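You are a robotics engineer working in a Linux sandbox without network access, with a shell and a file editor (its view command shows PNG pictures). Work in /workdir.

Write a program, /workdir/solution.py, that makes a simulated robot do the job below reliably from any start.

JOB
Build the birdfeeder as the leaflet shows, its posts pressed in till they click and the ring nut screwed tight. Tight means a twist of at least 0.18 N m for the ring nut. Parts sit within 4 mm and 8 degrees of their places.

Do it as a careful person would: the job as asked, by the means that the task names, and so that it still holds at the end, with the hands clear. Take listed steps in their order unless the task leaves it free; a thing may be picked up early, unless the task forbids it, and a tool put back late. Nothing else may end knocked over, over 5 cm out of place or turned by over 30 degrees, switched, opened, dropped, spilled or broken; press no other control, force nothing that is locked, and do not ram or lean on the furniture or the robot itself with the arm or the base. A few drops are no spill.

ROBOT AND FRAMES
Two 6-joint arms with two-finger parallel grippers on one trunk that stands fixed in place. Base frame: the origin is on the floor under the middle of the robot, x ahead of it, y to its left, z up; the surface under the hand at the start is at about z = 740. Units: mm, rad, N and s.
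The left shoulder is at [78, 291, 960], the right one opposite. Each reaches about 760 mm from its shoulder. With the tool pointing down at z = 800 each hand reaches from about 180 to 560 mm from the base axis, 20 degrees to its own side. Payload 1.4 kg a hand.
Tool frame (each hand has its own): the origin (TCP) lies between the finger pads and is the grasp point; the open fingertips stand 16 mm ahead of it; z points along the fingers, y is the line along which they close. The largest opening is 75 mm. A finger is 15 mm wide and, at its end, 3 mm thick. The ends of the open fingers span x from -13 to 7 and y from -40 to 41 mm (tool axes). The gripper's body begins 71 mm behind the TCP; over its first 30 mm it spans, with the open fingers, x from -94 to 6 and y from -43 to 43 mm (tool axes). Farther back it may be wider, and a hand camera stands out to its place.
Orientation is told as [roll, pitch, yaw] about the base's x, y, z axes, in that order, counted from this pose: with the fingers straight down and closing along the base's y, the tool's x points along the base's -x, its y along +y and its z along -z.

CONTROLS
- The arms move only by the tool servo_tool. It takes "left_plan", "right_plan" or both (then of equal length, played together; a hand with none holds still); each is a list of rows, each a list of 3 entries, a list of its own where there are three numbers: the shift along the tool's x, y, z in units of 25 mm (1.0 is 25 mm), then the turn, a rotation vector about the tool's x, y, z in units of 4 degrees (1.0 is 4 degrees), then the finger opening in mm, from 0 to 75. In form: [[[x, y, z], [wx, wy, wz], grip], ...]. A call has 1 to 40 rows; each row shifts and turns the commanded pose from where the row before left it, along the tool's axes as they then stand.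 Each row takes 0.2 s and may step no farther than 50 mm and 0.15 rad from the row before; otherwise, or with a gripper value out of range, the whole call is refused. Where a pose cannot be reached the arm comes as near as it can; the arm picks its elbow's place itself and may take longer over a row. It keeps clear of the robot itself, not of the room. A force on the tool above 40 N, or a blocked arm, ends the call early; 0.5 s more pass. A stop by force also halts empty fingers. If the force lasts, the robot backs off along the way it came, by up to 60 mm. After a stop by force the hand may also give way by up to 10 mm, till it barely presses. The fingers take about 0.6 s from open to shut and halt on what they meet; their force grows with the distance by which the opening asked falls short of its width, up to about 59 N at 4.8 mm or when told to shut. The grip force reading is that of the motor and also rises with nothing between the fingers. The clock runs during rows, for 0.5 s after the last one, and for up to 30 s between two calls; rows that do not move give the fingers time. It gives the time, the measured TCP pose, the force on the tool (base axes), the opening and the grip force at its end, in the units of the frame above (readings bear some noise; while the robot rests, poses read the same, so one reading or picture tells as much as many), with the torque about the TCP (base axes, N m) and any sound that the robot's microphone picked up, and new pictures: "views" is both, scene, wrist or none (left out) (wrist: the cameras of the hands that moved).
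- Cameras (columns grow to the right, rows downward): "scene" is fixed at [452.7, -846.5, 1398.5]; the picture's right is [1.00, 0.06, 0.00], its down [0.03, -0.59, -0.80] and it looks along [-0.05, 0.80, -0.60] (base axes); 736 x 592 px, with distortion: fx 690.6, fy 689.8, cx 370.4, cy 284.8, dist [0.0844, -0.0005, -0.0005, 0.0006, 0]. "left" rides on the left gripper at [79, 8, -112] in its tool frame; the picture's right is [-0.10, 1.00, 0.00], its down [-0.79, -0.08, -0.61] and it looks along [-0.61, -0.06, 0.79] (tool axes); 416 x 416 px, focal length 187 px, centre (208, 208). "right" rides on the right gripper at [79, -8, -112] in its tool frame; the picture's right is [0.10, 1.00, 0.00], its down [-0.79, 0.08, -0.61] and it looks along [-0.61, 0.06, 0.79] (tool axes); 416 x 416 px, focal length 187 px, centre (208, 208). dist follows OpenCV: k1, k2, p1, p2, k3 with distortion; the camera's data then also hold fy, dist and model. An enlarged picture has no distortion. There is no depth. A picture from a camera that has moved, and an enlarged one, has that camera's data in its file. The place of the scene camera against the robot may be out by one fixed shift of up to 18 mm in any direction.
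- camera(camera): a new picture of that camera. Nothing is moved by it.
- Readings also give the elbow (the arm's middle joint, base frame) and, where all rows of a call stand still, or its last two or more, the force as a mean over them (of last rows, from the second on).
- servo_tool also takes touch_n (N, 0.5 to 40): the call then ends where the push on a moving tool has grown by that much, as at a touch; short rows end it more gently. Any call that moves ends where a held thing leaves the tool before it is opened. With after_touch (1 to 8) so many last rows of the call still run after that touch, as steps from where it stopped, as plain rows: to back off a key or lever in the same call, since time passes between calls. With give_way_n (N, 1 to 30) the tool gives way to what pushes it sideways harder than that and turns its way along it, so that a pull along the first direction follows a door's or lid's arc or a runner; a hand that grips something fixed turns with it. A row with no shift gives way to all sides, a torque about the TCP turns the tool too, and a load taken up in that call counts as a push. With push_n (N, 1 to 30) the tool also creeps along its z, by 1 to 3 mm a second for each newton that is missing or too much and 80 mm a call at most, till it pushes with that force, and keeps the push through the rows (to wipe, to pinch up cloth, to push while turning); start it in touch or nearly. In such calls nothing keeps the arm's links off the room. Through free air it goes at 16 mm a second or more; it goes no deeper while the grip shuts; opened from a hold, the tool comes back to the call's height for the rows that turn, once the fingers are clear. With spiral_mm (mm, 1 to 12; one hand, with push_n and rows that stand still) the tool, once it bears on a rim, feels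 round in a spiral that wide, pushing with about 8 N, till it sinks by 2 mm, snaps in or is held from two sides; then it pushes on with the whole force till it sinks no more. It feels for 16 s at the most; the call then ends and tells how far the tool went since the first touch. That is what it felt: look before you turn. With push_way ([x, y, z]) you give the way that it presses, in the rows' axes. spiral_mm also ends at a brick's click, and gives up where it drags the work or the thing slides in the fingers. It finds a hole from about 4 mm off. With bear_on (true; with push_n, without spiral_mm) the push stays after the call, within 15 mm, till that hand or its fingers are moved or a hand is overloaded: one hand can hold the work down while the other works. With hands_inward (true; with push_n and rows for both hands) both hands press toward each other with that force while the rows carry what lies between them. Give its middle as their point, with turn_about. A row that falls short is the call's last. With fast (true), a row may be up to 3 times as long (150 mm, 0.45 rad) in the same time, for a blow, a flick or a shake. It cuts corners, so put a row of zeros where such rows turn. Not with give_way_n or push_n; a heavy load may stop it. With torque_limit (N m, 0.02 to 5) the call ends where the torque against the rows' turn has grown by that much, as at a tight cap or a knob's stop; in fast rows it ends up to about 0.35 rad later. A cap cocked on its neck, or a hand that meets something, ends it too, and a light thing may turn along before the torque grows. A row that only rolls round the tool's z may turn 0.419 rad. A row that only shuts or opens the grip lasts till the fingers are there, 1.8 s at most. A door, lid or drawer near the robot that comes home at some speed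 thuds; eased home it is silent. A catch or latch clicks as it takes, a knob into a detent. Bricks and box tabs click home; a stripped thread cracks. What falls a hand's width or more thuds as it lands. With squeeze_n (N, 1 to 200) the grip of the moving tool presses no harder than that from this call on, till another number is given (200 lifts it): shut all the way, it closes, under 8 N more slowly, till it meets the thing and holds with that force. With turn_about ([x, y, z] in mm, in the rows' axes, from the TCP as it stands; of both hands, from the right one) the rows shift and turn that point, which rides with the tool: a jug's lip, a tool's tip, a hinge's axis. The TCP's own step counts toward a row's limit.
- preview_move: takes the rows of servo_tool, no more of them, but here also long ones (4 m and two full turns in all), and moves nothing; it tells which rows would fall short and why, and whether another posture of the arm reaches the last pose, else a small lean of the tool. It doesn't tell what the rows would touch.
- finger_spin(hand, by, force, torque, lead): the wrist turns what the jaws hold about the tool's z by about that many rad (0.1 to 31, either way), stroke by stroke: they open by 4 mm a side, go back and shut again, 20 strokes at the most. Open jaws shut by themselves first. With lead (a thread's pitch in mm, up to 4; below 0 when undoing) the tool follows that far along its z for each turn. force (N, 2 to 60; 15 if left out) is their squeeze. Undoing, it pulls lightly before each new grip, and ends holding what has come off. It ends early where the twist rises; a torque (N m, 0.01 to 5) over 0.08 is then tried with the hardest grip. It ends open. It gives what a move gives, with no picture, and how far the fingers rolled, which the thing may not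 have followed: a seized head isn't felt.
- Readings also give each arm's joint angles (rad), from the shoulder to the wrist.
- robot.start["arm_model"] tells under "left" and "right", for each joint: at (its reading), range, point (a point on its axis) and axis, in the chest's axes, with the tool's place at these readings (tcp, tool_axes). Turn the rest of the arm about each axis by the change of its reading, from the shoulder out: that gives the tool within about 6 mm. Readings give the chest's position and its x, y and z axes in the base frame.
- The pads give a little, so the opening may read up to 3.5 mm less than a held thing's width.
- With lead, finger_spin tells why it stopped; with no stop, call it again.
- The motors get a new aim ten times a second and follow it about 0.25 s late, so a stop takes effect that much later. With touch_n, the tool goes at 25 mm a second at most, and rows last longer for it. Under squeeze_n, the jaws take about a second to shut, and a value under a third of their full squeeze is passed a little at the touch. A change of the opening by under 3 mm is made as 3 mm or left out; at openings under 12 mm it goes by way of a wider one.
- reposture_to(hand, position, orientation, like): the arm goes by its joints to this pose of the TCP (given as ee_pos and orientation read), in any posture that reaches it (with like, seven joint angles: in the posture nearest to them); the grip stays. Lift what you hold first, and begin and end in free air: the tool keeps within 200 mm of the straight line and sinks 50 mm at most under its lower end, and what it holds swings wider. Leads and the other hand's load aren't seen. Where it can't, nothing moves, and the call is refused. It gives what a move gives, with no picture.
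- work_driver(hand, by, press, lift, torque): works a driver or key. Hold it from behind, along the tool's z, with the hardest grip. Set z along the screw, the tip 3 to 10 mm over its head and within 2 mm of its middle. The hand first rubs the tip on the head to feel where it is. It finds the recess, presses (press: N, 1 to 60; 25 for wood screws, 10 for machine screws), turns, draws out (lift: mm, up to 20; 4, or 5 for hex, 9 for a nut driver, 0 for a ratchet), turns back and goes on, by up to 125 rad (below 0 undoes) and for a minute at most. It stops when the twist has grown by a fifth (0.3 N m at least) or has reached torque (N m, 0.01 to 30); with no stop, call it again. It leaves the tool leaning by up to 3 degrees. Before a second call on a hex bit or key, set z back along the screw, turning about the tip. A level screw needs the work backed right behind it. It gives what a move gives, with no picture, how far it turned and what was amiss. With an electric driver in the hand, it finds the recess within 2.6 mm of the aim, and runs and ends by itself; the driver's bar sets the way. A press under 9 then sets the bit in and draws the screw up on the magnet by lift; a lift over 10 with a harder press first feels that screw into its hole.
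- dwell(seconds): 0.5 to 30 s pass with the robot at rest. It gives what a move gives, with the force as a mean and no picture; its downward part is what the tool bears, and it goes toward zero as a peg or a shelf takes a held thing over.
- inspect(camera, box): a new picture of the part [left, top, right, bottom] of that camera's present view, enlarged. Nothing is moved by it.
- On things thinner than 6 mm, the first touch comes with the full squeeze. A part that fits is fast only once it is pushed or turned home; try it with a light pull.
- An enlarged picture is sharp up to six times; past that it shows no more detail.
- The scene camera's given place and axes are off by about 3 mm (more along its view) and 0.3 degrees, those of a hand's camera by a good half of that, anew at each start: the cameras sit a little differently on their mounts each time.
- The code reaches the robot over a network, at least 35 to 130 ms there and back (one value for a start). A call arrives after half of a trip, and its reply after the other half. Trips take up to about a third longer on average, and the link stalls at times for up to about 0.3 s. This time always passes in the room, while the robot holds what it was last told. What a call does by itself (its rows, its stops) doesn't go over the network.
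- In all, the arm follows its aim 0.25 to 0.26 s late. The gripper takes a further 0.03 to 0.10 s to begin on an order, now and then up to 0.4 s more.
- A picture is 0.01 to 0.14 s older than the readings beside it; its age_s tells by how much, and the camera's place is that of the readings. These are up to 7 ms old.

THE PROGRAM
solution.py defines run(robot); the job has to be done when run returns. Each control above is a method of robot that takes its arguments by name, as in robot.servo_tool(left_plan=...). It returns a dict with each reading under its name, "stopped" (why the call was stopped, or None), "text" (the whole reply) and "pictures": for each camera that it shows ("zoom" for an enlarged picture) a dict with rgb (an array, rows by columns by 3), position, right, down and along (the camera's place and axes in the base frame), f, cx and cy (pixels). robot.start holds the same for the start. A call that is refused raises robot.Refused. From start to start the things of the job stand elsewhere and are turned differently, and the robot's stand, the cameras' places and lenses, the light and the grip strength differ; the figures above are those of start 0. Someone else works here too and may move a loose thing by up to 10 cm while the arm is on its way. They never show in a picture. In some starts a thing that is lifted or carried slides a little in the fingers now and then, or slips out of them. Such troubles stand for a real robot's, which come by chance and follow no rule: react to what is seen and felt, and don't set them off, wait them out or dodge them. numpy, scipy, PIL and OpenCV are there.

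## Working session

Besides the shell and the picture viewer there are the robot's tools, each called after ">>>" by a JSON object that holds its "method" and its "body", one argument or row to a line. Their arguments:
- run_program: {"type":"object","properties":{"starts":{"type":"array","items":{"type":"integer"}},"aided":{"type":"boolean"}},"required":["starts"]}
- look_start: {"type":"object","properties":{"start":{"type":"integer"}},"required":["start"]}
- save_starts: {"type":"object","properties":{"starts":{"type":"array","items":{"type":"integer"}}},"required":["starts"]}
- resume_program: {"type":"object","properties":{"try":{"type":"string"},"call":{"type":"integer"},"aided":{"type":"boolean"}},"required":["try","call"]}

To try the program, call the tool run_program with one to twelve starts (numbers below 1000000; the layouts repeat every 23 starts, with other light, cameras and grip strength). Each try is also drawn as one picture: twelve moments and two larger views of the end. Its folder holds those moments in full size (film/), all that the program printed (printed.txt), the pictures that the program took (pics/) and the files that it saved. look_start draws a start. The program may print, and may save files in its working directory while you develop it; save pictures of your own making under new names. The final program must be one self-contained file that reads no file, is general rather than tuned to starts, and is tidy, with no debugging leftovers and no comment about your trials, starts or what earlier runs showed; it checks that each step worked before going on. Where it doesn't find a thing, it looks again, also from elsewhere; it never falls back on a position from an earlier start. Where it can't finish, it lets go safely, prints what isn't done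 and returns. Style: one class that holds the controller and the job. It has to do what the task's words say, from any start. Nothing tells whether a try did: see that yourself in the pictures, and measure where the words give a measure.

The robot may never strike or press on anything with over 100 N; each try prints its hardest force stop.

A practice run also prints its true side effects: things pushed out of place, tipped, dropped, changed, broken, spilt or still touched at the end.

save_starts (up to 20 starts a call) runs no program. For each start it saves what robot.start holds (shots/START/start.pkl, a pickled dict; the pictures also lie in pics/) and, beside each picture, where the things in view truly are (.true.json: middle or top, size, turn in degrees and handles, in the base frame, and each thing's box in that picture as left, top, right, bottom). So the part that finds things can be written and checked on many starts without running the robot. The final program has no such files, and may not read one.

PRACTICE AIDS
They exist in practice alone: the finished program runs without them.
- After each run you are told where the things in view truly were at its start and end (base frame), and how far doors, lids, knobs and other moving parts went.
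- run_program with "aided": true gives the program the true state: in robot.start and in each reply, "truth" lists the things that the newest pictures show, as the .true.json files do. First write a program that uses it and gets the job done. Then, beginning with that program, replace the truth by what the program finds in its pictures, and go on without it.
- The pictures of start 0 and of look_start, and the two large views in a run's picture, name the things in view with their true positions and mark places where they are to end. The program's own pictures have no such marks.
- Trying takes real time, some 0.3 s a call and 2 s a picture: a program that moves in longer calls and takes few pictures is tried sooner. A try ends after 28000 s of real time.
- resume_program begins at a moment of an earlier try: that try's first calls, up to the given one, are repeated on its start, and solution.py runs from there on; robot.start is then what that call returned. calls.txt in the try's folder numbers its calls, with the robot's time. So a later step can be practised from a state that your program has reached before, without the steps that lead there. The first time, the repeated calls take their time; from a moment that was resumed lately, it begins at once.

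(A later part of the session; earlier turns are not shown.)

```bash
cd /workdir && cat src/d_*.py
```

```text
# ---------------------------------------------------------------- planning

HOVER, STROKE_OPENING, TWIST = 50, 50.0, 0.36
PAD = np.array(list(product(np.linspace(-6, 7, 14), np.linspace(-6, 16, 23))))
ROUND = radians(np.arange(0, 360, 15))
TILTS = radians([-35, -25, -12, 0, 12, 24, 35, 45, 55, 65, 78, 90])


def pinch(point, headings, width, depth, cost=0.0, lean=0.0, slope=0.0, upward=(-2, 2), rough=False):
    """Ways to close the fingers on a point of a part, along lines with these headings and this slope.
    Fingers that come with a lean roll the part square to themselves. upward bounds the rise of the tool's x
    in the part's frame. A rough pinch is only good for laying the part elsewhere."""
    return [Record(point=np.array(point, float), width=width, depth=depth, cost=cost, lean=lean, upward=upward,
                   rough=rough, across=unit(np.array([cos(a), sin(a), slope]))) for a in headings]


def kind_of(pinches, turns, mouth, clear=0.0, drop=0.0, throat=4.0, play=0.4, berth=0.0):
    """How a part is held, and the turns that leave it alike. Heights above its seat: where it meets
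    its guide, where it is clear of the feeder, and from where it may slide home by itself. play is how many
    degrees it may roll between the pads, and berth the least opening with which the fingers rise clear of it."""
    return Record(pinches=sum(pinches, []), turns=about(2, np.array(turns)), mouth=mouth,
                  clear=max(clear, mouth), drop=drop, inside=mouth - throat, play=play, berth=berth)


QUARTERS, HALVES, ACROSS = ROUND[::6], ROUND[::12], ROUND[6::12]
SEAT = Record(cone=FLOOR, post=FLOOR, pane=FLOOR + 15, cup=FLOOR, perch=FLOOR, frame=FLOOR + POST_SHOULDER,
              roof=FLOOR + POST_SHOULDER + 6, washer=206.5, nut=217.2)
WASHER_TOP = SEAT.washer + 5
ROD_END = shape_of(lathe(0, 0, SEAT.washer, ROD_TOP - 0.8, 2.72, 2.72, 30))
CROWN = joined(shape_of(lathe(0, 0, SEAT.washer, ROD_TOP, 2.72, 2.72, 14), circle(0, 0, ROD_TOP, 2.2, 8)),
               (SHAPES['roof'], shift(z=SEAT.roof)))
CAPPED_CROWN = joined(CROWN, (SHAPES['washer'], shift(z=SEAT.washer)))
KINDS = {
    'cone': kind_of([pinch((0, 0, 34.5), ROUND, 18, 7)], ROUND, ROD_TOP - SEAT.cone, drop=130),
    'post': kind_of([pinch((0, 0, 112), QUARTERS, 18, 13), pinch((0, 0, 131.3), ROUND, 10, 4.6, 3)],
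                    QUARTERS, SOCKET_TOP - SEAT.post),
    'pane': kind_of([pinch((x, 0, 96), ACROSS, 3, 12, abs(x) / 20) for x in (-28, -14, 0, 14, 28)]
                    + [pinch((x, 0, z), ACROSS, 3, 12, 3) for x in (-28, 28) for z in (66, 81)], HALVES,
                    FLOOR + POST_TOP - SEAT.pane, drop=70, throat=14.5),
    'cup': kind_of([pinch((0, 0, 25), ROUND, 39, 9), pinch((0, 0, 25), ROUND, 39, 6, 2)],
                   ROUND, RIM - SEAT.cup, throat=12, play=1.5),
    'perch': kind_of([pinch((x, 0, 36), ACROSS, 12, 8, abs(x) / 20 + 12 * abs(sin(2 * lean)), lean)
                      for x in (-40, -20, 0, 20, 40) for lean in radians([0, 14, -14, 28, -28])]
                     + [pinch((15 * i, 0, 36), [0], 12, 5.2, slope=1e3 * j) for i, j in CORNERS],
                     HALVES, RIM - SEAT.perch),
    'frame': kind_of([pinch((44.5 * cos(a) - x * sin(a), 44.5 * sin(a) + x * cos(a), 6), HALVES + a, 29, 5,
                            abs(x) / 10) for a in QUARTERS for x in (-14, 0, 14)],
                     QUARTERS, POST_TOP - POST_SHOULDER, ROD_TOP - SEAT.frame),
    'roof': kind_of([pinch((0, 0, 56.5), ROUND, 29, 9)], QUARTERS, ROD_TOP - SEAT.roof, throat=12, play=3),
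    'washer': kind_of([pinch((0, 0, 2.5), ROUND, 26, 2.5)], ROUND, ROD_TOP - SEAT.washer),
    'nut': kind_of([pinch((0, 0, 7), ROUND, 17.7, 6.5, upward=(0.5, 2)), pinch((0, 0, EYE + 3), ACROSS, 6.2, 9),
                    pinch((0, 0, 2.5), ROUND, 17.7, 5.5, 1, upward=(-2, -0.5), rough=True)]
                   + [pinch((0, 0, EYE), HALVES, 28.8, 6, 6 + 8 * abs(slope), slope=slope, rough=True)
                      for slope in (-0.75, -0.55, -0.3, 0, 0.3, 0.55, 0.75)],
                   ROUND, ROD_TOP - SEAT.nut, throat=3, play=1.5, berth=STROKE_OPENING),
}


def seats(kind):
    """Where the parts of a kind belong, in the base's frame."""
    places = {'post': [about(2, a) @ shift(45, 45) for a in QUARTERS],
              'pane': [about(2, a) @ shift(0, 45) for a in QUARTERS],
              'perch': [about(2, a) @ shift(0, 107) for a in QUARTERS],
              'cup': [shift(79 * k, -79) for k in SIGNS]}.get(kind, [np.eye(4)])
    return [place @ shift(z=getattr(SEAT, kind)) for place in places]


def pad_poses(below, above):
    """Tool poses, one for each tilt, whose pads reach so far below the origin and lie evenly about it."""
    frames = about(1, pi - TILTS)
    ahead, up = (frames[:, k, (0, 2)] @ PAD.T for k in (0, 2))
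    lowest = up.min(1)
    touching = up <= lowest[:, None] + below + above
    return shift(-(ahead * touching).sum(1) / touching.sum(1), 0, -lowest - below) @ frames


def ways_to_take(kind, where, rough=False):
    """Tool poses for taking a part that lies at where, with the fingertips kept above the table,
    and the grips that come of them; both in the part's frame."""
    rows = []
    for way in KINDS[kind].pinches:
        point, across = carry(where, way.point), where[:3, :3] @ way.across
        if abs(across[2]) < 0.135 and way.rough <= rough:
            tools = pad_poses(min(way.depth, point[2] - TABLE - 0.8), way.depth)
            square_on = inv(where) @ shift(*point) @ about(2, np.arctan2(-across[0], across[1]))
            rows += [(pick, grip, way.width, way.cost + abs(tilt - 0.15) * 2)
                     for pick, grip, tilt in zip(square_on @ about(0, way.lean) @ tools, square_on @ tools, TILTS)
                     if way.upward[0] < grip[2, 0] < way.upward[1]]
    picks, grips, widths, costs = (np.array([row[k] for row in rows], float) for k in range(4))
    return Record(picks=picks.reshape(-1, 4, 4), grips=grips.reshape(-1, 4, 4), widths=widths, costs=costs)


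def clearance(balls, obstacles, enough=30.0):
    """For each set of balls, how near it comes to the table or to a (shape, pose) obstacle."""
    points, radii = balls[..., :3].reshape(-1, 3), balls[..., 3].ravel()
    room = np.minimum(points[:, 2] - radii - TABLE + np.where(radii < 5, 10, 0), enough)
    for shape, where in obstacles:
        reach = np.abs(where[:3, :3]) @ (shape.high - shape.low) / 2 + enough
        near = np.arange(len(points))
        for axis, middle in zip((1, 0, 2), carry(where, shape.middle)[[1, 0, 2]]):
            near = near[np.abs(points[near, axis] - middle) < reach[axis] + radii[near]]
        if len(near):
            room[near] = np.minimum(room[near], distance(shape, carry(inv(where), points[near])) - radii[near])
    return room.reshape(balls.shape[:-1]).min(-1)


def merit(model, tools, openings, obstacles, enough=7.0):
    """How well the arm can stand at tool poses: up to enough, and -inf where it can't."""
    rows = np.c_[tools.reshape(-1, 16), np.broadcast_to(openings, tools.shape[:-2]).ravel()]
    joints = joints_for(model, tools.reshape(-1, 4, 4))
    spare, out = leeway(joints), np.full(len(rows), -np.inf)
    usable = np.flatnonzero(spare > 0.09)
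    _, first, same = np.unique(np.round(rows[usable] @ np.sqrt(np.arange(2, 19)), 5),
                               return_index=True, return_inverse=True)
    first = usable[first]
    for opening in np.unique(rows[first, 16]):
        chosen = first[rows[first, 16] == opening]
        for part in np.array_split(chosen, len(chosen) // 300 + 1):
            out[part] = clearance(arm_balls(model, joints[part], hand_balls(model.side, opening)), obstacles, enough)
    out[usable] = out[first][same]
    stretch = np.maximum(norm(rows[:, (3, 7)] - model.root[:2, 3], axis=1) - 400, 0)
    out = np.where(out > 1, out - 16 * np.maximum(0.3 - spare, 0) - 0.012 * stretch, -np.inf)
    return out.reshape(tools.shape[:-2])


def opening_for(width):
    return np.clip(width + 12.0, 25, 75)


def headroom(kind, where, tools):
    """How far tool poses must be raised for the fingertips to be clear above the part."""
    tips = carry(tools, [(7, 0, 16), (-6, 0, 16)])[..., 2].min(-1)
    return carry(where, np.vstack(hulls(SHAPES[kind])))[:, 2].max() + 7 - tips


def pick_merits(model, ways, kind, where, obstacles):
    """How well the arm can take a part that lies at where, and lift it, in each of the ways."""
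    tools, openings = where @ ways.picks, opening_for(ways.widths)
    value = merit(model, tools, openings, obstacles + [(SHAPES[kind], where)], 4) + 3
    for heights in np.linspace(0, np.maximum(headroom(kind, where, tools) + 15, HOVER), 4):
        good = np.isfinite(value)
        value[good] = np.minimum(value[good], merit(model, (shift(z=heights) @ tools)[good], openings[good], obstacles))
    eyes = (shift(z=HOVER) @ tools @ shift(79, 0, -112))[:, :3, 3]
    return value - ways.costs - 6 * hidden(CHEST, carry(where, SHAPES[kind].middle), eyes, 8)


def place_merits(model, grips, widths, goals, obstacles, kind=None):
    """For each grip and goal, the merit of coming down to it, and the height to let go at.
    The goals are the seats of a kind of part, or else places on the table."""
    hover, drop, berth = (KINDS[kind].clear + 20, KINDS[kind].drop, KINDS[kind].berth) if kind else (HOVER, 0, 0)
    tools = goals[None] @ grips[:, None]
    openings = np.broadcast_to(np.maximum(widths[:, None] + 7.0, berth), tools.shape[:2])
    value = np.full(tools.shape[:2], np.inf)
    best, release = -value, np.zeros_like(value)
    for height in np.linspace(hover, 0, int(hover // 14) + 2):
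        good = value > -np.inf
        value[good] = np.minimum(value[good], merit(model, shift(z=height) @ tools[good], openings[good], obstacles))
        if height <= drop:
            better = value - height / 10 > best
            best[better], release[better] = value[better] - height / 10, height
    return best, release


def widest_stroke(model, foot, obstacles):
    """The worth of the best clockwise stroke round the ring of the nut on the rod, and its tool poses from the nut's foot."""
    tools = yaws(360, 5)[::-1, None] @ shift(z=EYE) @ pad_poses(8, 8)
    value = np.minimum(*(merit(model, shift(*foot + (0, 0, z)) @ tools, STROKE_OPENING, obstacles) for z in (0, 8)))
    value = np.minimum.accumulate([np.roll(value, -k, 0) for k in range(31)]) + np.arange(31)[:, None, None]
    length, first, tilt = np.unravel_index(value.argmax(), value.shape)
    return value.max(), np.roll(tools[:, tilt], -first, 0)[:length + 1]


def parking(side):
    return shift(250, 440 * side, 1030) @ pointing(0.4 * side, 0.25)


def route(model, start, goal, tool_balls, obstacles, random):
    """Corner points of a way through the joints' space that keeps clear of things, or None."""
    def room(joints):
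        return clearance(arm_balls(model, joints, tool_balls), obstacles, 16)

    ends = np.array([start, goal])
    at_ends = room(ends)

    def clear(joints):
        away = norm((joints[:, None] - ends) * LEVERS, axis=2)
        return room(joints) >= np.minimum((at_ends - np.maximum(0.35 * at_ends, 1) + 0.12 * away).min(1), 15)

    def passable(a, b):
        return clear(np.linspace(a, b, int(norm((b - a) * LEVERS) / 9) + 2)).all()

    if passable(start, goal):
        return ends
    tools = links(model, ends)[3]
    nodes = [ends] + [joints_for(model, away) for step in (25, 60, 110, 170)
                      for away in (shift(z=step) @ tools, tools @ shift(z=-step))]
    nodes.append(joints_for(model, parking(model.side)))
    for count, spread in ((0, 0), (20, 60), (60, 100), (150, 150)):
        between = start + np.outer(random.uniform(-0.2, 1.2, count).clip(0, 1), goal - start) - (0, 0.25, 0.15, 0, 0, 0)
        nodes.append(between + random.normal(size=(count, 6)) * spread / np.maximum(LEVERS, 300))
        points = np.vstack(nodes)[2:].clip(LOW + 0.09, HIGH - 0.09)
        points = np.vstack([ends, points[clear(points)]])
        cost = norm((points[:, None] - points) * LEVERS, axis=2) + 20
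        proven = set()
        for _ in range(250):
            before = dijkstra(cost, indices=1, return_predecessors=True)[1]
            way = [0]
            while way[-1] > 1 or way == [0]:
                way.append(before[way[-1]])
            if way[-1] < 0:
                break
            for edge in zip(way, way[1:]):
                if edge not in proven and not passable(*points[list(edge)]):
                    cost[edge] = cost[edge[::-1]] = np.inf
                    cost[list(edge)] += 10
                    break
                proven.add(edge)
            else:
                return points[way]
    return None
```

```bash
cd /workdir && cat src/e_*.py
```

```text
# ---------------------------------------------------------------- the job

class GivenUp(Exception):
    pass


class Builder:
    """Moves the arms, keeps track of the parts and builds the feeder. A step that fails raises RuntimeError."""

    def __init__(self, robot):
        self.robot, self.reading = robot, robot.start
        self.random = np.random.default_rng(0)
        self.things, self.glimpses, self.flaws, self.arms = [], [], [], []
        self.task = self.datum = None
        self.clicks = self.failures = 0
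        for name, side in (('left', 1), ('right', -1)):
            arm = Record(name=name, side=side, plain=arm_model(side), model=arm_model(side), opening=75.0,
                         load=None, parked=False, free_height=TABLE, table=None, sightings=[])
            arm.aim = arm.read = read_pose(robot.start, name)
            arm.mount = arm.first_mount = arm.told_mount = inv(arm.read) @ camera_pose(robot.start['pictures'][name])
            self.arms.append(arm)

    # ------------------------------------------------------------ where things are

    def note(self, reply):
        self.reading = reply
        self.clicks += 'snap' in reply.get('heard', '')
        for arm in self.arms:
            arm.read = read_pose(reply, arm.name)

    def joints(self, arm):
        return joints_for(arm.plain, arm.read)

    def tool(self, arm):
        return links(arm.model, self.joints(arm))[3]

    def width(self, arm):
        return self.reading[arm.name + '_width']

    def carried(self, arm, *without):
        """Balls that cover the hand and its load, in the tool's frame."""
        balls = hand_balls(arm.side, max(self.width(arm), arm.opening))
        if arm.load is None or any(arm.load is thing for thing in without):
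            return balls
        return np.vstack([balls, placed_balls(inv(arm.load.grip), balls_of(SHAPES[arm.load.kind]))])

    def balls(self, arm, *without):
        return arm_balls(arm.model, self.joints(arm), self.carried(arm, *without))

    def other(self, arm):
        return self.arms[arm is self.arms[0]]

    def free_arm(self, point):
        """The arm on the point's side, unless it has a load."""
        arm = self.arms[int(point[1] < 0)]
        return self.other(arm) if arm.load else arm

    def all_of(self, kind):
        return [thing for thing in self.things if thing.kind == kind and not thing.lost]

    @property
    def base(self):
        return self.things[0]

    def missing(self):
        return [kind for kind, count in COUNTS.items() if len(self.all_of(kind)) < count]

    def add(self, kind, where, holder=None):
        """Notes a thing that was found, which may be one that had been lost."""
        lost = [thing for thing in self.things if thing.kind == kind and thing.lost]
        if lost:
            lost[0].holder = None
            return self.move(lost[0], where)
        thing = Record(kind=kind, pose=where, holder=holder, grip=None, lost=False)
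        self.things.insert(0 if kind == 'base' else len(self.things), thing)
        for part, places in RACK_PLACES.items() if kind == 'rack' else ():
            for place in places:
                self.add(part, where @ place, thing)

    def move(self, thing, where):
        """Notes that a thing, with all that it holds, stands at where."""
        for part in self.things:
            if part.holder is thing:
                part.pose = where @ inv(thing.pose) @ part.pose
        thing.pose, thing.lost = where, False

    def standing(self, *without):
        """The things that stand about, as (shape, pose)."""
        return [(SHAPES[thing.kind], thing.pose) for thing in self.things
                if thing.grip is None and not thing.lost and not (thing.holder or thing).lost
                and not any(thing is other for other in without)]

    def screens(self, *without):
        """What may hide things from a camera."""
        return self.standing(*without) + [(CHEST, np.eye(4))]

    def whole(self, thing):
        """A thing's shape together with the parts that stand firmly in it, and all of these things."""
        parts = [part for part in self.things if part.holder is thing]
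        kinds = [part.kind for part in parts]
        if 'roof' in kinds:
            return CAPPED_CROWN if 'washer' in kinds else CROWN, [thing] + [part for part in parts if part.kind != 'nut']
        parts = [part for part in parts if part.kind in ('post', 'frame') or thing.kind == 'rack']
        return joined(SHAPES[thing.kind], *((SHAPES[part.kind], inv(thing.pose) @ part.pose) for part in parts)), [thing] + parts

    def expected(self, kind):
        """The shape that a missing thing of this kind should show."""
        lost = [thing for thing in self.things if thing.kind == kind and thing.lost]
        return self.whole(lost[0])[0] if lost else FULL_RACK if kind == 'rack' else SHAPES[kind]

    def obstacles(self, arm=None, *without):
        """What the arms must keep clear of; for one arm, the other arm too."""
        shapes = [shape for kind, shape in UNSEEN.items() if not self.all_of(kind)]
        lost = [(SHAPES[thing.kind], thing.pose) for thing in self.things if thing.lost or (thing.holder or thing).lost]
        if arm:
            balls = self.balls(self.other(arm), *without)
            shapes.append(shape_of(*(lathe(x, y, z - r, z + r, r, r) for x, y, z, r in balls)))
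        return self.screens(*without) + lost + [(shape, np.eye(4)) for shape in shapes]

    # ------------------------------------------------------------ moving

    def play(self, arm, aims, pace=48.0, **options):
        """Sends the hand through commanded poses, by at most pace mm a row. Returns whether it was stopped short."""
        poses, arm.parked = [arm.aim], False
        for aim in aims:
            start, step = poses[-1], gap(poses[-1], aim)
            count = int(max(norm(step[:3]) / pace, norm(step[3:]) / 0.14)) + 1
            poses += [nudged(start, step * k / count, start[:3, 3]) for k in range(1, count + 1)]
        for first in range(0, len(poses) - 1, 40):
            part = np.array(poses[first:first + 41])
            rows = [[list(step[:3, 3] / 25), list(turn_of(step) / radians(4)), float(arm.opening)]
                    for step in inv(part[:-1]) @ part[1:]]
            self.note(self.robot.servo_tool(**{arm.name + '_plan': rows}, **options))
            arm.aim = part[-1]
            if self.reading['stopped'] or 'out of reach' in self.reading['text']:
                arm.aim = abreast(part[0], part[-1], arm.read) if "row's line" in self.reading['text'] else arm.read
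                return True
        return False

    def glide(self, arm, aim, pace=20.0, **options):
        """Moves the commanded pose straight to aim."""
        return self.play(arm, [aim], pace, **options)

    def aim_for(self, arm, tool):
        return links(arm.plain, joints_for(arm.model, tool))[3]

    def reach(self, arm, tool, pace=20.0, **options):
        """Moves the hand straight to a true pose."""
        return self.glide(arm, self.aim_for(arm, tool), pace, **options)

    def creep(self, arm, step, rows=3):
        """Moves the commanded joints slowly by a step."""
        start = joints_for(arm.plain, arm.aim)
        return self.play(arm, links(arm.plain, np.linspace(start, start + step, rows + 1)[1:])[3])

    def lack(self, arm, tool):
        return joints_for(arm.model, tool) - self.joints(arm)

    def step(self, arm, tool, rise=0.0, gain=1.0):
        """Moves briskly to a true pose, making up for the arm's lag. The joints stick least if the
        hand is on its way down already, or else rises first."""
        if norm((arm.aim - arm.read)[:3, 3]) > 20:
            raise RuntimeError('the %s hand is held back' % arm.name)
        aim = links(arm.plain, joints_for(arm.plain, arm.aim) + gain * self.lack(arm, tool))[3]
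        change = gap(arm.aim, shift(z=rise) @ aim)
        if norm(change[:3]) > 35 or norm(change[3:]) > 0.1:
            self.glide(arm, shift(z=max(rise, 8)) @ aim, 12)
        if self.play(arm, [shift(z=height) @ aim for height in ((rise, rise, rise / 2, 0) if rise else (0,))]):
            raise RuntimeError('the %s hand met something' % arm.name)

    def travel(self, arm, tool):
        """Takes the hand and its load to a true pose, round whatever is in the way. As the robot takes
        only shifts, the note of its commanded pose is then drawn a little toward the reading."""
        corners = route(arm.model, self.joints(arm), joints_for(arm.model, tool), self.carried(arm),
                        self.obstacles(arm), self.random)
        if corners is None:
            raise RuntimeError('there is no free way for the %s hand' % arm.name)
        aims = links(arm.plain, np.vstack([np.linspace(a, b, 200) for a, b in zip(corners, corners[1:])]))[3]
        steps = inv(aims[:-1]) @ aims[1:]
        effort = np.maximum(norm(steps[:, :3, 3], axis=1) / 36, norm(turn_of(steps), axis=1) / 0.125)
        effort = np.r_[0, np.cumsum(effort)]
        to_corner = np.abs(effort[:, None] - np.r_[effort[::200], effort[-1]]).min(1)
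        rows = np.r_[0, np.cumsum(np.diff(effort) / np.minimum(0.25 + 0.75 * to_corner[1:], 1))]
        picks = np.searchsorted(rows, np.linspace(0, rows[-1], int(rows[-1]) + 2)[1:]).clip(0, len(aims) - 1)
        slack, arm.free_height = gap(arm.aim, aims[0]), TABLE
        if norm(slack[:3]) > 8 or norm(slack[3:]) > 0.02:
            self.glide(arm, aims[0])
        if self.play(arm, aims[np.r_[picks, -1]]):
            raise RuntimeError('the %s arm was stopped on its way' % arm.name)
        arm.free_height = tool[2, 3]
        if not arm.load:
            arm.aim = nudged(arm.aim, gap(arm.aim, arm.read) / 4, arm.aim[:3, 3])

    def set_fingers(self, arm, opening, squeeze=200):
        arm.opening = opening
        self.play(arm, [arm.aim], squeeze_n=squeeze)

    def park(self, arm):
        if not arm.parked:
            self.travel(arm, parking(arm.side))
            arm.parked = True

    # ------------------------------------------------------------ looking

    def look(self, arm, points=None):
        """A picture from the hand's camera, enlarged round the points if any are given."""
        if points is None:
            picture = self.robot.camera(camera=arm.name)['pictures'][arm.name]
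        else:
            spots = pixels(self.lens(arm), points).clip(0, PICTURE)
            half = np.clip(np.ptp(spots, axis=0).max() / 2 + 4, PICTURE / 12, PICTURE / 2)
            middle = ((spots.min(0) + spots.max(0)) / 2).clip(half, PICTURE - half)
            box = np.r_[middle - half, middle + half].clip(0, PICTURE)
            picture = self.robot.inspect(camera=arm.name, box=[float(side) for side in box])['pictures']['zoom']
        arm.read = camera_pose(picture) @ inv(arm.told_mount)
        own, other = placed_balls(self.tool(arm), hand_balls(arm.side, self.width(arm))), self.other(arm)
        return view_of(picture, self.tool(arm) @ arm.mount, np.vstack([own, self.balls(other, other.load)]))

    def lens(self, arm):
        whole = self.robot.start['pictures'][arm.name]
        return Record(camera=self.tool(arm) @ arm.mount, f=whole['f'], centre=(whole['cx'], whole['cy']))

    def look_at(self, arm, kind, poses, margin):
        """An enlarged picture of a thing that has one of these poses, give or take the margin."""
        corners = np.vstack(hulls(FULL_RACK if kind == 'rack' else SHAPES[kind]))
        if kind == 'base':
            corners = corners[corners[:, 2] <= RIM]
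        corners = carry(np.array(poses), corners).reshape(-1, 3)
        return self.look(arm, np.vstack([corners + (margin * i, margin * j, 0) for i, j in CORNERS]))

    def gazes(self, arm, point, distances, tilts=range(-10, 40, 15), asides=(0,), alone=False):
        """Free poses from which the hand's camera has the point above the fingertips, the nearest first.
        If alone, the other arm is left out of account."""
        azimuth = np.arctan2(point[1] - 300 * arm.side, point[0] - 60)
        heading, tilt, far, aside = np.array(list(product(radians(range(-80, 81, 20)), radians(tilts),
                                                          distances, asides))).T
        seen = arm.mount[:3, 3] + far[:, None] * unit(np.outer(aside, (0, 1, 0)) + (-0.24, 0, 0.97))
        tools = shift(*point) @ pointing(azimuth + heading, tilt) @ shift(*-seen.T)
        eyes = (tools @ arm.mount)[:, :3, 3]
        good = merit(arm.model, tools, 75, self.obstacles(None if alone else arm) + [(LEAFLET, np.eye(4))], 25) > 20
        good &= tools[:, 2, 3] > TABLE + 100
        for shape, where in self.screens(*self.all_of('base')):
            if shape.high[2] > 100:
                unhidden = good & ~hidden(shape, carry(inv(where), point), carry(inv(where), eyes), 6)
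                good = unhidden if unhidden.any() else good
        tools = tools[good]
        return tools[np.argsort(norm((joints_for(arm.model, tools) - self.joints(arm)) * LEVERS, axis=1))]

    def face(self, arm, point, distances, variety=1):
        """Brings the empty hand to look at a point, from one of so many poses. Returns whether it can."""
        tools = self.gazes(arm, point, distances)[:variety]
        if len(tools):
            arm.opening = 75.0
            self.travel(arm, self.random.choice(tools))
        return len(tools) > 0

    def patches(self, view, table, kind):
        """Guesses at things of this kind in the view, apart from the things that are known."""
        masks, free = colours(view, table)
        known = np.zeros(free.shape, np.uint8)
        for shape, where in self.standing():
            for corners in hulls(shape) if shape is not SHAPES['rack'] or kind in ('nut', 'washer') else ():
                spots = pixels(view, carry(where, corners)).clip(-2000, 2000)
                cv2.fillConvexPoly(known, cv2.convexHull(np.int32(spots)), 1)
        known = cv2.dilate(known, np.ones((int(view.f / 45) | 1,) * 2, np.uint8)) > 0
        solids = hulls(self.expected(kind))[{'rack': slice(1, None), 'perch': slice(3)}.get(kind, slice(None))]
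        return guesses(view, masks[kind] & ~known, free & ~known, solids, attitudes(kind)) if solids else []

    def identify(self, arm, kind, guesses):
        """Looks closely at the guesses for a patch. Returns the fit if such a thing truly is there."""
        view = self.look_at(arm, kind, [guess.pose for guess in guesses], 12)
        patches = self.patches(view, arm.table, kind)
        if not patches:
            return None
        starts = [option.pose for option in patches[0]]
        if kind == 'base':
            starts = starts[0] @ yaws(360, 90)
        shape, views = self.expected(kind), [shadowless(view) if kind == 'nut' else view]
        depth, tilt = {'nut': (3, 10), 'base': (10, 3), 'rack': (10, 3)}.get(kind, (4, 1.5))
        spread = (12, 12, depth, tilt, tilt, 8)
        found = max((fit(views, shape, start, spread, self.screens(), 14, reaches=FAR) for start in starts),
                    key=lambda result: result.count * result.quality ** 2)
        if kind in UNSEEN and found.quality < 0.8 and patches[0][0].score > 0.5:
            found = max((locate(views, shape, start, spread, self.screens(), shape.middle, 45) for start in starts),
                        key=lambda result: result.count * result.quality ** 2)
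        found.score = patches[0][0].score
        middle, eye = carry(found.pose, SHAPES[kind].middle), view.camera[:3, 3]
        score, quality = {'nut': (0.6, 0.45), 'base': (0.3, 0.72), 'rack': (0.3, 0.72)}.get(kind, (0.3, 0.62))
        likely = found.score > score and found.quality > quality
        apart = clearance(np.r_[middle, 0][None, None], self.standing())[0] > 1
        if not (likely and apart and within_reach(middle) and found.count > len(shape.edges) / 4):
            return None
        again = any(kind == other and norm(middle - spot) < 12 and norm(eye - place) > 60
                    for other, spot, place in self.glimpses)
        self.glimpses.append((kind, middle, eye))
        return found if again or kind in UNSEEN or found.score * found.quality > 0.5 else None

    def scan(self, arm, kinds):
        """Adds the things of these kinds that the hand's camera can make out from where it is."""
        view = self.look(arm)
        arm.table = table_tint(view)
        for kind in kinds:
            for options in self.patches(view, arm.table, kind)[:COUNTS[kind] + 1]:
                middle = carry(options[0].pose, SHAPES[kind].middle)
                near = norm((middle - view.camera[:3, 3])[:2]) < 1.7 * (view.camera[2, 3] - TABLE)
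                if kind in self.missing() and options[0].score > 0.25 and within_reach(middle) and near:
                    found = self.identify(arm, kind, options)
                    if found:
                        self.add(kind, found.pose)
        return view

    def search(self, kinds, near=(400, 0)):
        """Looks over the table, beginning near a place, till no thing of these kinds is missing."""
        spots = [np.array([x, y, TABLE]) for x in (240, 400, 560, 700) for y in range(-525, 526, 150)]
        for variety in (1, 30):
            unseen = list(spots)
            while unseen and set(kinds) & set(self.missing()):
                unseen.sort(key=lambda spot: norm(spot[:2] - near))
                spot = unseen.pop(0)
                arm = self.free_arm(spot)
                self.park(self.other(arm))
                if self.face(arm, spot, (270, 320, 380, 450), variety):
                    view = self.scan(arm, [kind for kind in self.missing() if kind in kinds])
                    unseen = [spot for spot in unseen if norm(spot - view.camera[:3, 3]) > 400 or not in_sight(
                        view, spot + [(70 * i, 70 * j, 40) for i, j in CORNERS], self.standing()).all()]
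        return not set(kinds) & set(self.missing())

    # ------------------------------------------------------------ calibrating

    def calibrate_mount(self, arm):
        """Finds the camera's true place on the hand from its view of the fingers."""
        tool = self.tool(arm)
        view = self.look(arm, carry(tool, [(7, -48, 16), (7, 48, 16), (7, 0, -30)]))
        view.camera, view.balls = arm.mount, view.balls[:0]
        found = fit([view], fingers_shape(self.width(arm)), np.eye(4), (3, 3, 3, 0.15, 0.15, 0.15),
                    search=14, anchor=np.zeros(3), reaches=FAR)
        if found.quality > 0.75:
            arm.mount = arm.first_mount = inv(found.pose) @ arm.mount
        return found.quality > 0.75

    def calibrate(self, arm, landmark, count):
        """Finds how the arm truly stands against its readings, from views of a thing on the table."""
        self.park(self.other(arm))
        shape = SHAPES[landmark.kind]
        sightings, tried = [], [self.joints(arm)]
        while len(sightings) < count and len(tried) < 3 * count:
            middle = carry(landmark.pose, (*shape.middle[:2], 20))
            tools = self.gazes(arm, middle, (250, 300, 360), range(-10, 60, 15))
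            if not len(tools):
                break
            joints = joints_for(arm.model, tools)
            novelty = norm((joints[:, None] - tried) * (1, 1, 1, 1, 1, 0.5), axis=2).min(1)
            choice = (novelty - np.linspace(0, 0.3, len(tools))).argmax() if len(tried) > 1 else 0
            self.travel(arm, tools[choice])
            tried.append(joints[choice])
            view = self.look_at(arm, landmark.kind, [landmark.pose], 15 if sightings or arm.sightings else 40)
            found = locate([view], shape, landmark.pose, (20, 20, 20, 4, 4, 4), self.standing(landmark), shape.middle,
                           15 if sightings else 50, 0.7)
            if found.quality < 0.5:
                self.refind(landmark, arm)
            if found.quality < 0.7 or found.count < len(shape.edges) / 3:
                continue
            spread = 0.5 if landmark is self.base else 1.2
            sightings.append((self.joints(arm), inv(view.camera) @ found.pose, len(arm.sightings), spread))
            model, mount, misses = calibration(arm.side, arm.first_mount, arm.sightings + sightings, self.datum)
            if misses[len(arm.sightings):].max() > 4.5 * spread:
                sightings = []
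                self.move(landmark, level(found.pose))
            else:
                arm.model, arm.mount = model, mount
                self.move(landmark, level(self.tool(arm) @ mount @ sightings[-1][1]))
        arm.sightings += sightings
        return len(sightings) == count

    def refind(self, thing, arm):
        """Looks for a thing that isn't where it was."""
        thing.lost = True
        self.scan(arm, [thing.kind])
        if not self.search([thing.kind], thing.pose[:2, 3]):
            raise RuntimeError('the %s cannot be found' % thing.kind)

    def strayed(self, thing):
        """Looks all over the table for a thing that can't be made out in its place. Returns whether it lies there."""
        thing.lost = True
        try:
            self.search([thing.kind], thing.pose[:2, 3])
            return not thing.lost
        finally:
            thing.lost = False

    def find_base(self, arm):
        """Finds the feeder anew from afar, in case it has been moved."""
        shape, parts = self.whole(self.base)
        for variety in (1, 10, 30, 30):
            if self.face(arm, carry(self.base.pose, (0, 0, 60)), (330, 400, 470), variety):
                view = self.look(arm, carry(self.base.pose, padded(np.array([(0, 0, 60)]), 170)))
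                found = locate([view], shape, level(self.base.pose), (40, 40, 4, 1.3, 1.3, 12), self.screens(*parts),
                               shape.middle, 110, 0.72)
                if found.quality > 0.72 and found.count > 80:
                    return self.move(self.base, found.pose)
            self.park(self.other(arm))
        self.strayed(self.base)

    def survey(self):
        """Finds the parts, and calibrates both arms against the base."""
        self.datum = None
        for arm in self.arms:
            arm.model, arm.mount, arm.sightings = arm.plain, arm.first_mount, []
            self.park(arm)
            for heading in (0.8, -0.3, 1.2):
                if self.calibrate_mount(arm):
                    break
                self.travel(arm, shift(250, 440 * arm.side, 1030) @ pointing(heading * arm.side, 0.1))
        if not self.search(['base', 'rack']):
            raise RuntimeError('the base and the rack cannot be found')
        left, right = self.arms
        for arm in (right, left):
            if not self.calibrate(arm, self.base, 7):
                raise RuntimeError('the base cannot be seen well')
            if arm is right:
                self.datum = self.base.pose
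        self.park(left)
        self.find_base(right)
        if norm(gap(self.datum, self.base.pose)[:2]) > 6:
            raise RuntimeError('the base was moved while the arms were being calibrated')
        self.calibrate(right, self.all_of('rack')[0], 3)
        self.search(['frame', 'roof'], (450, 400))
        for thing in (self.all_of('frame') + self.all_of('roof'))[:1]:
            self.calibrate(self.free_arm(thing.pose[:3, 3]), thing, 3)
        self.search(COUNTS, (300, 500))
```

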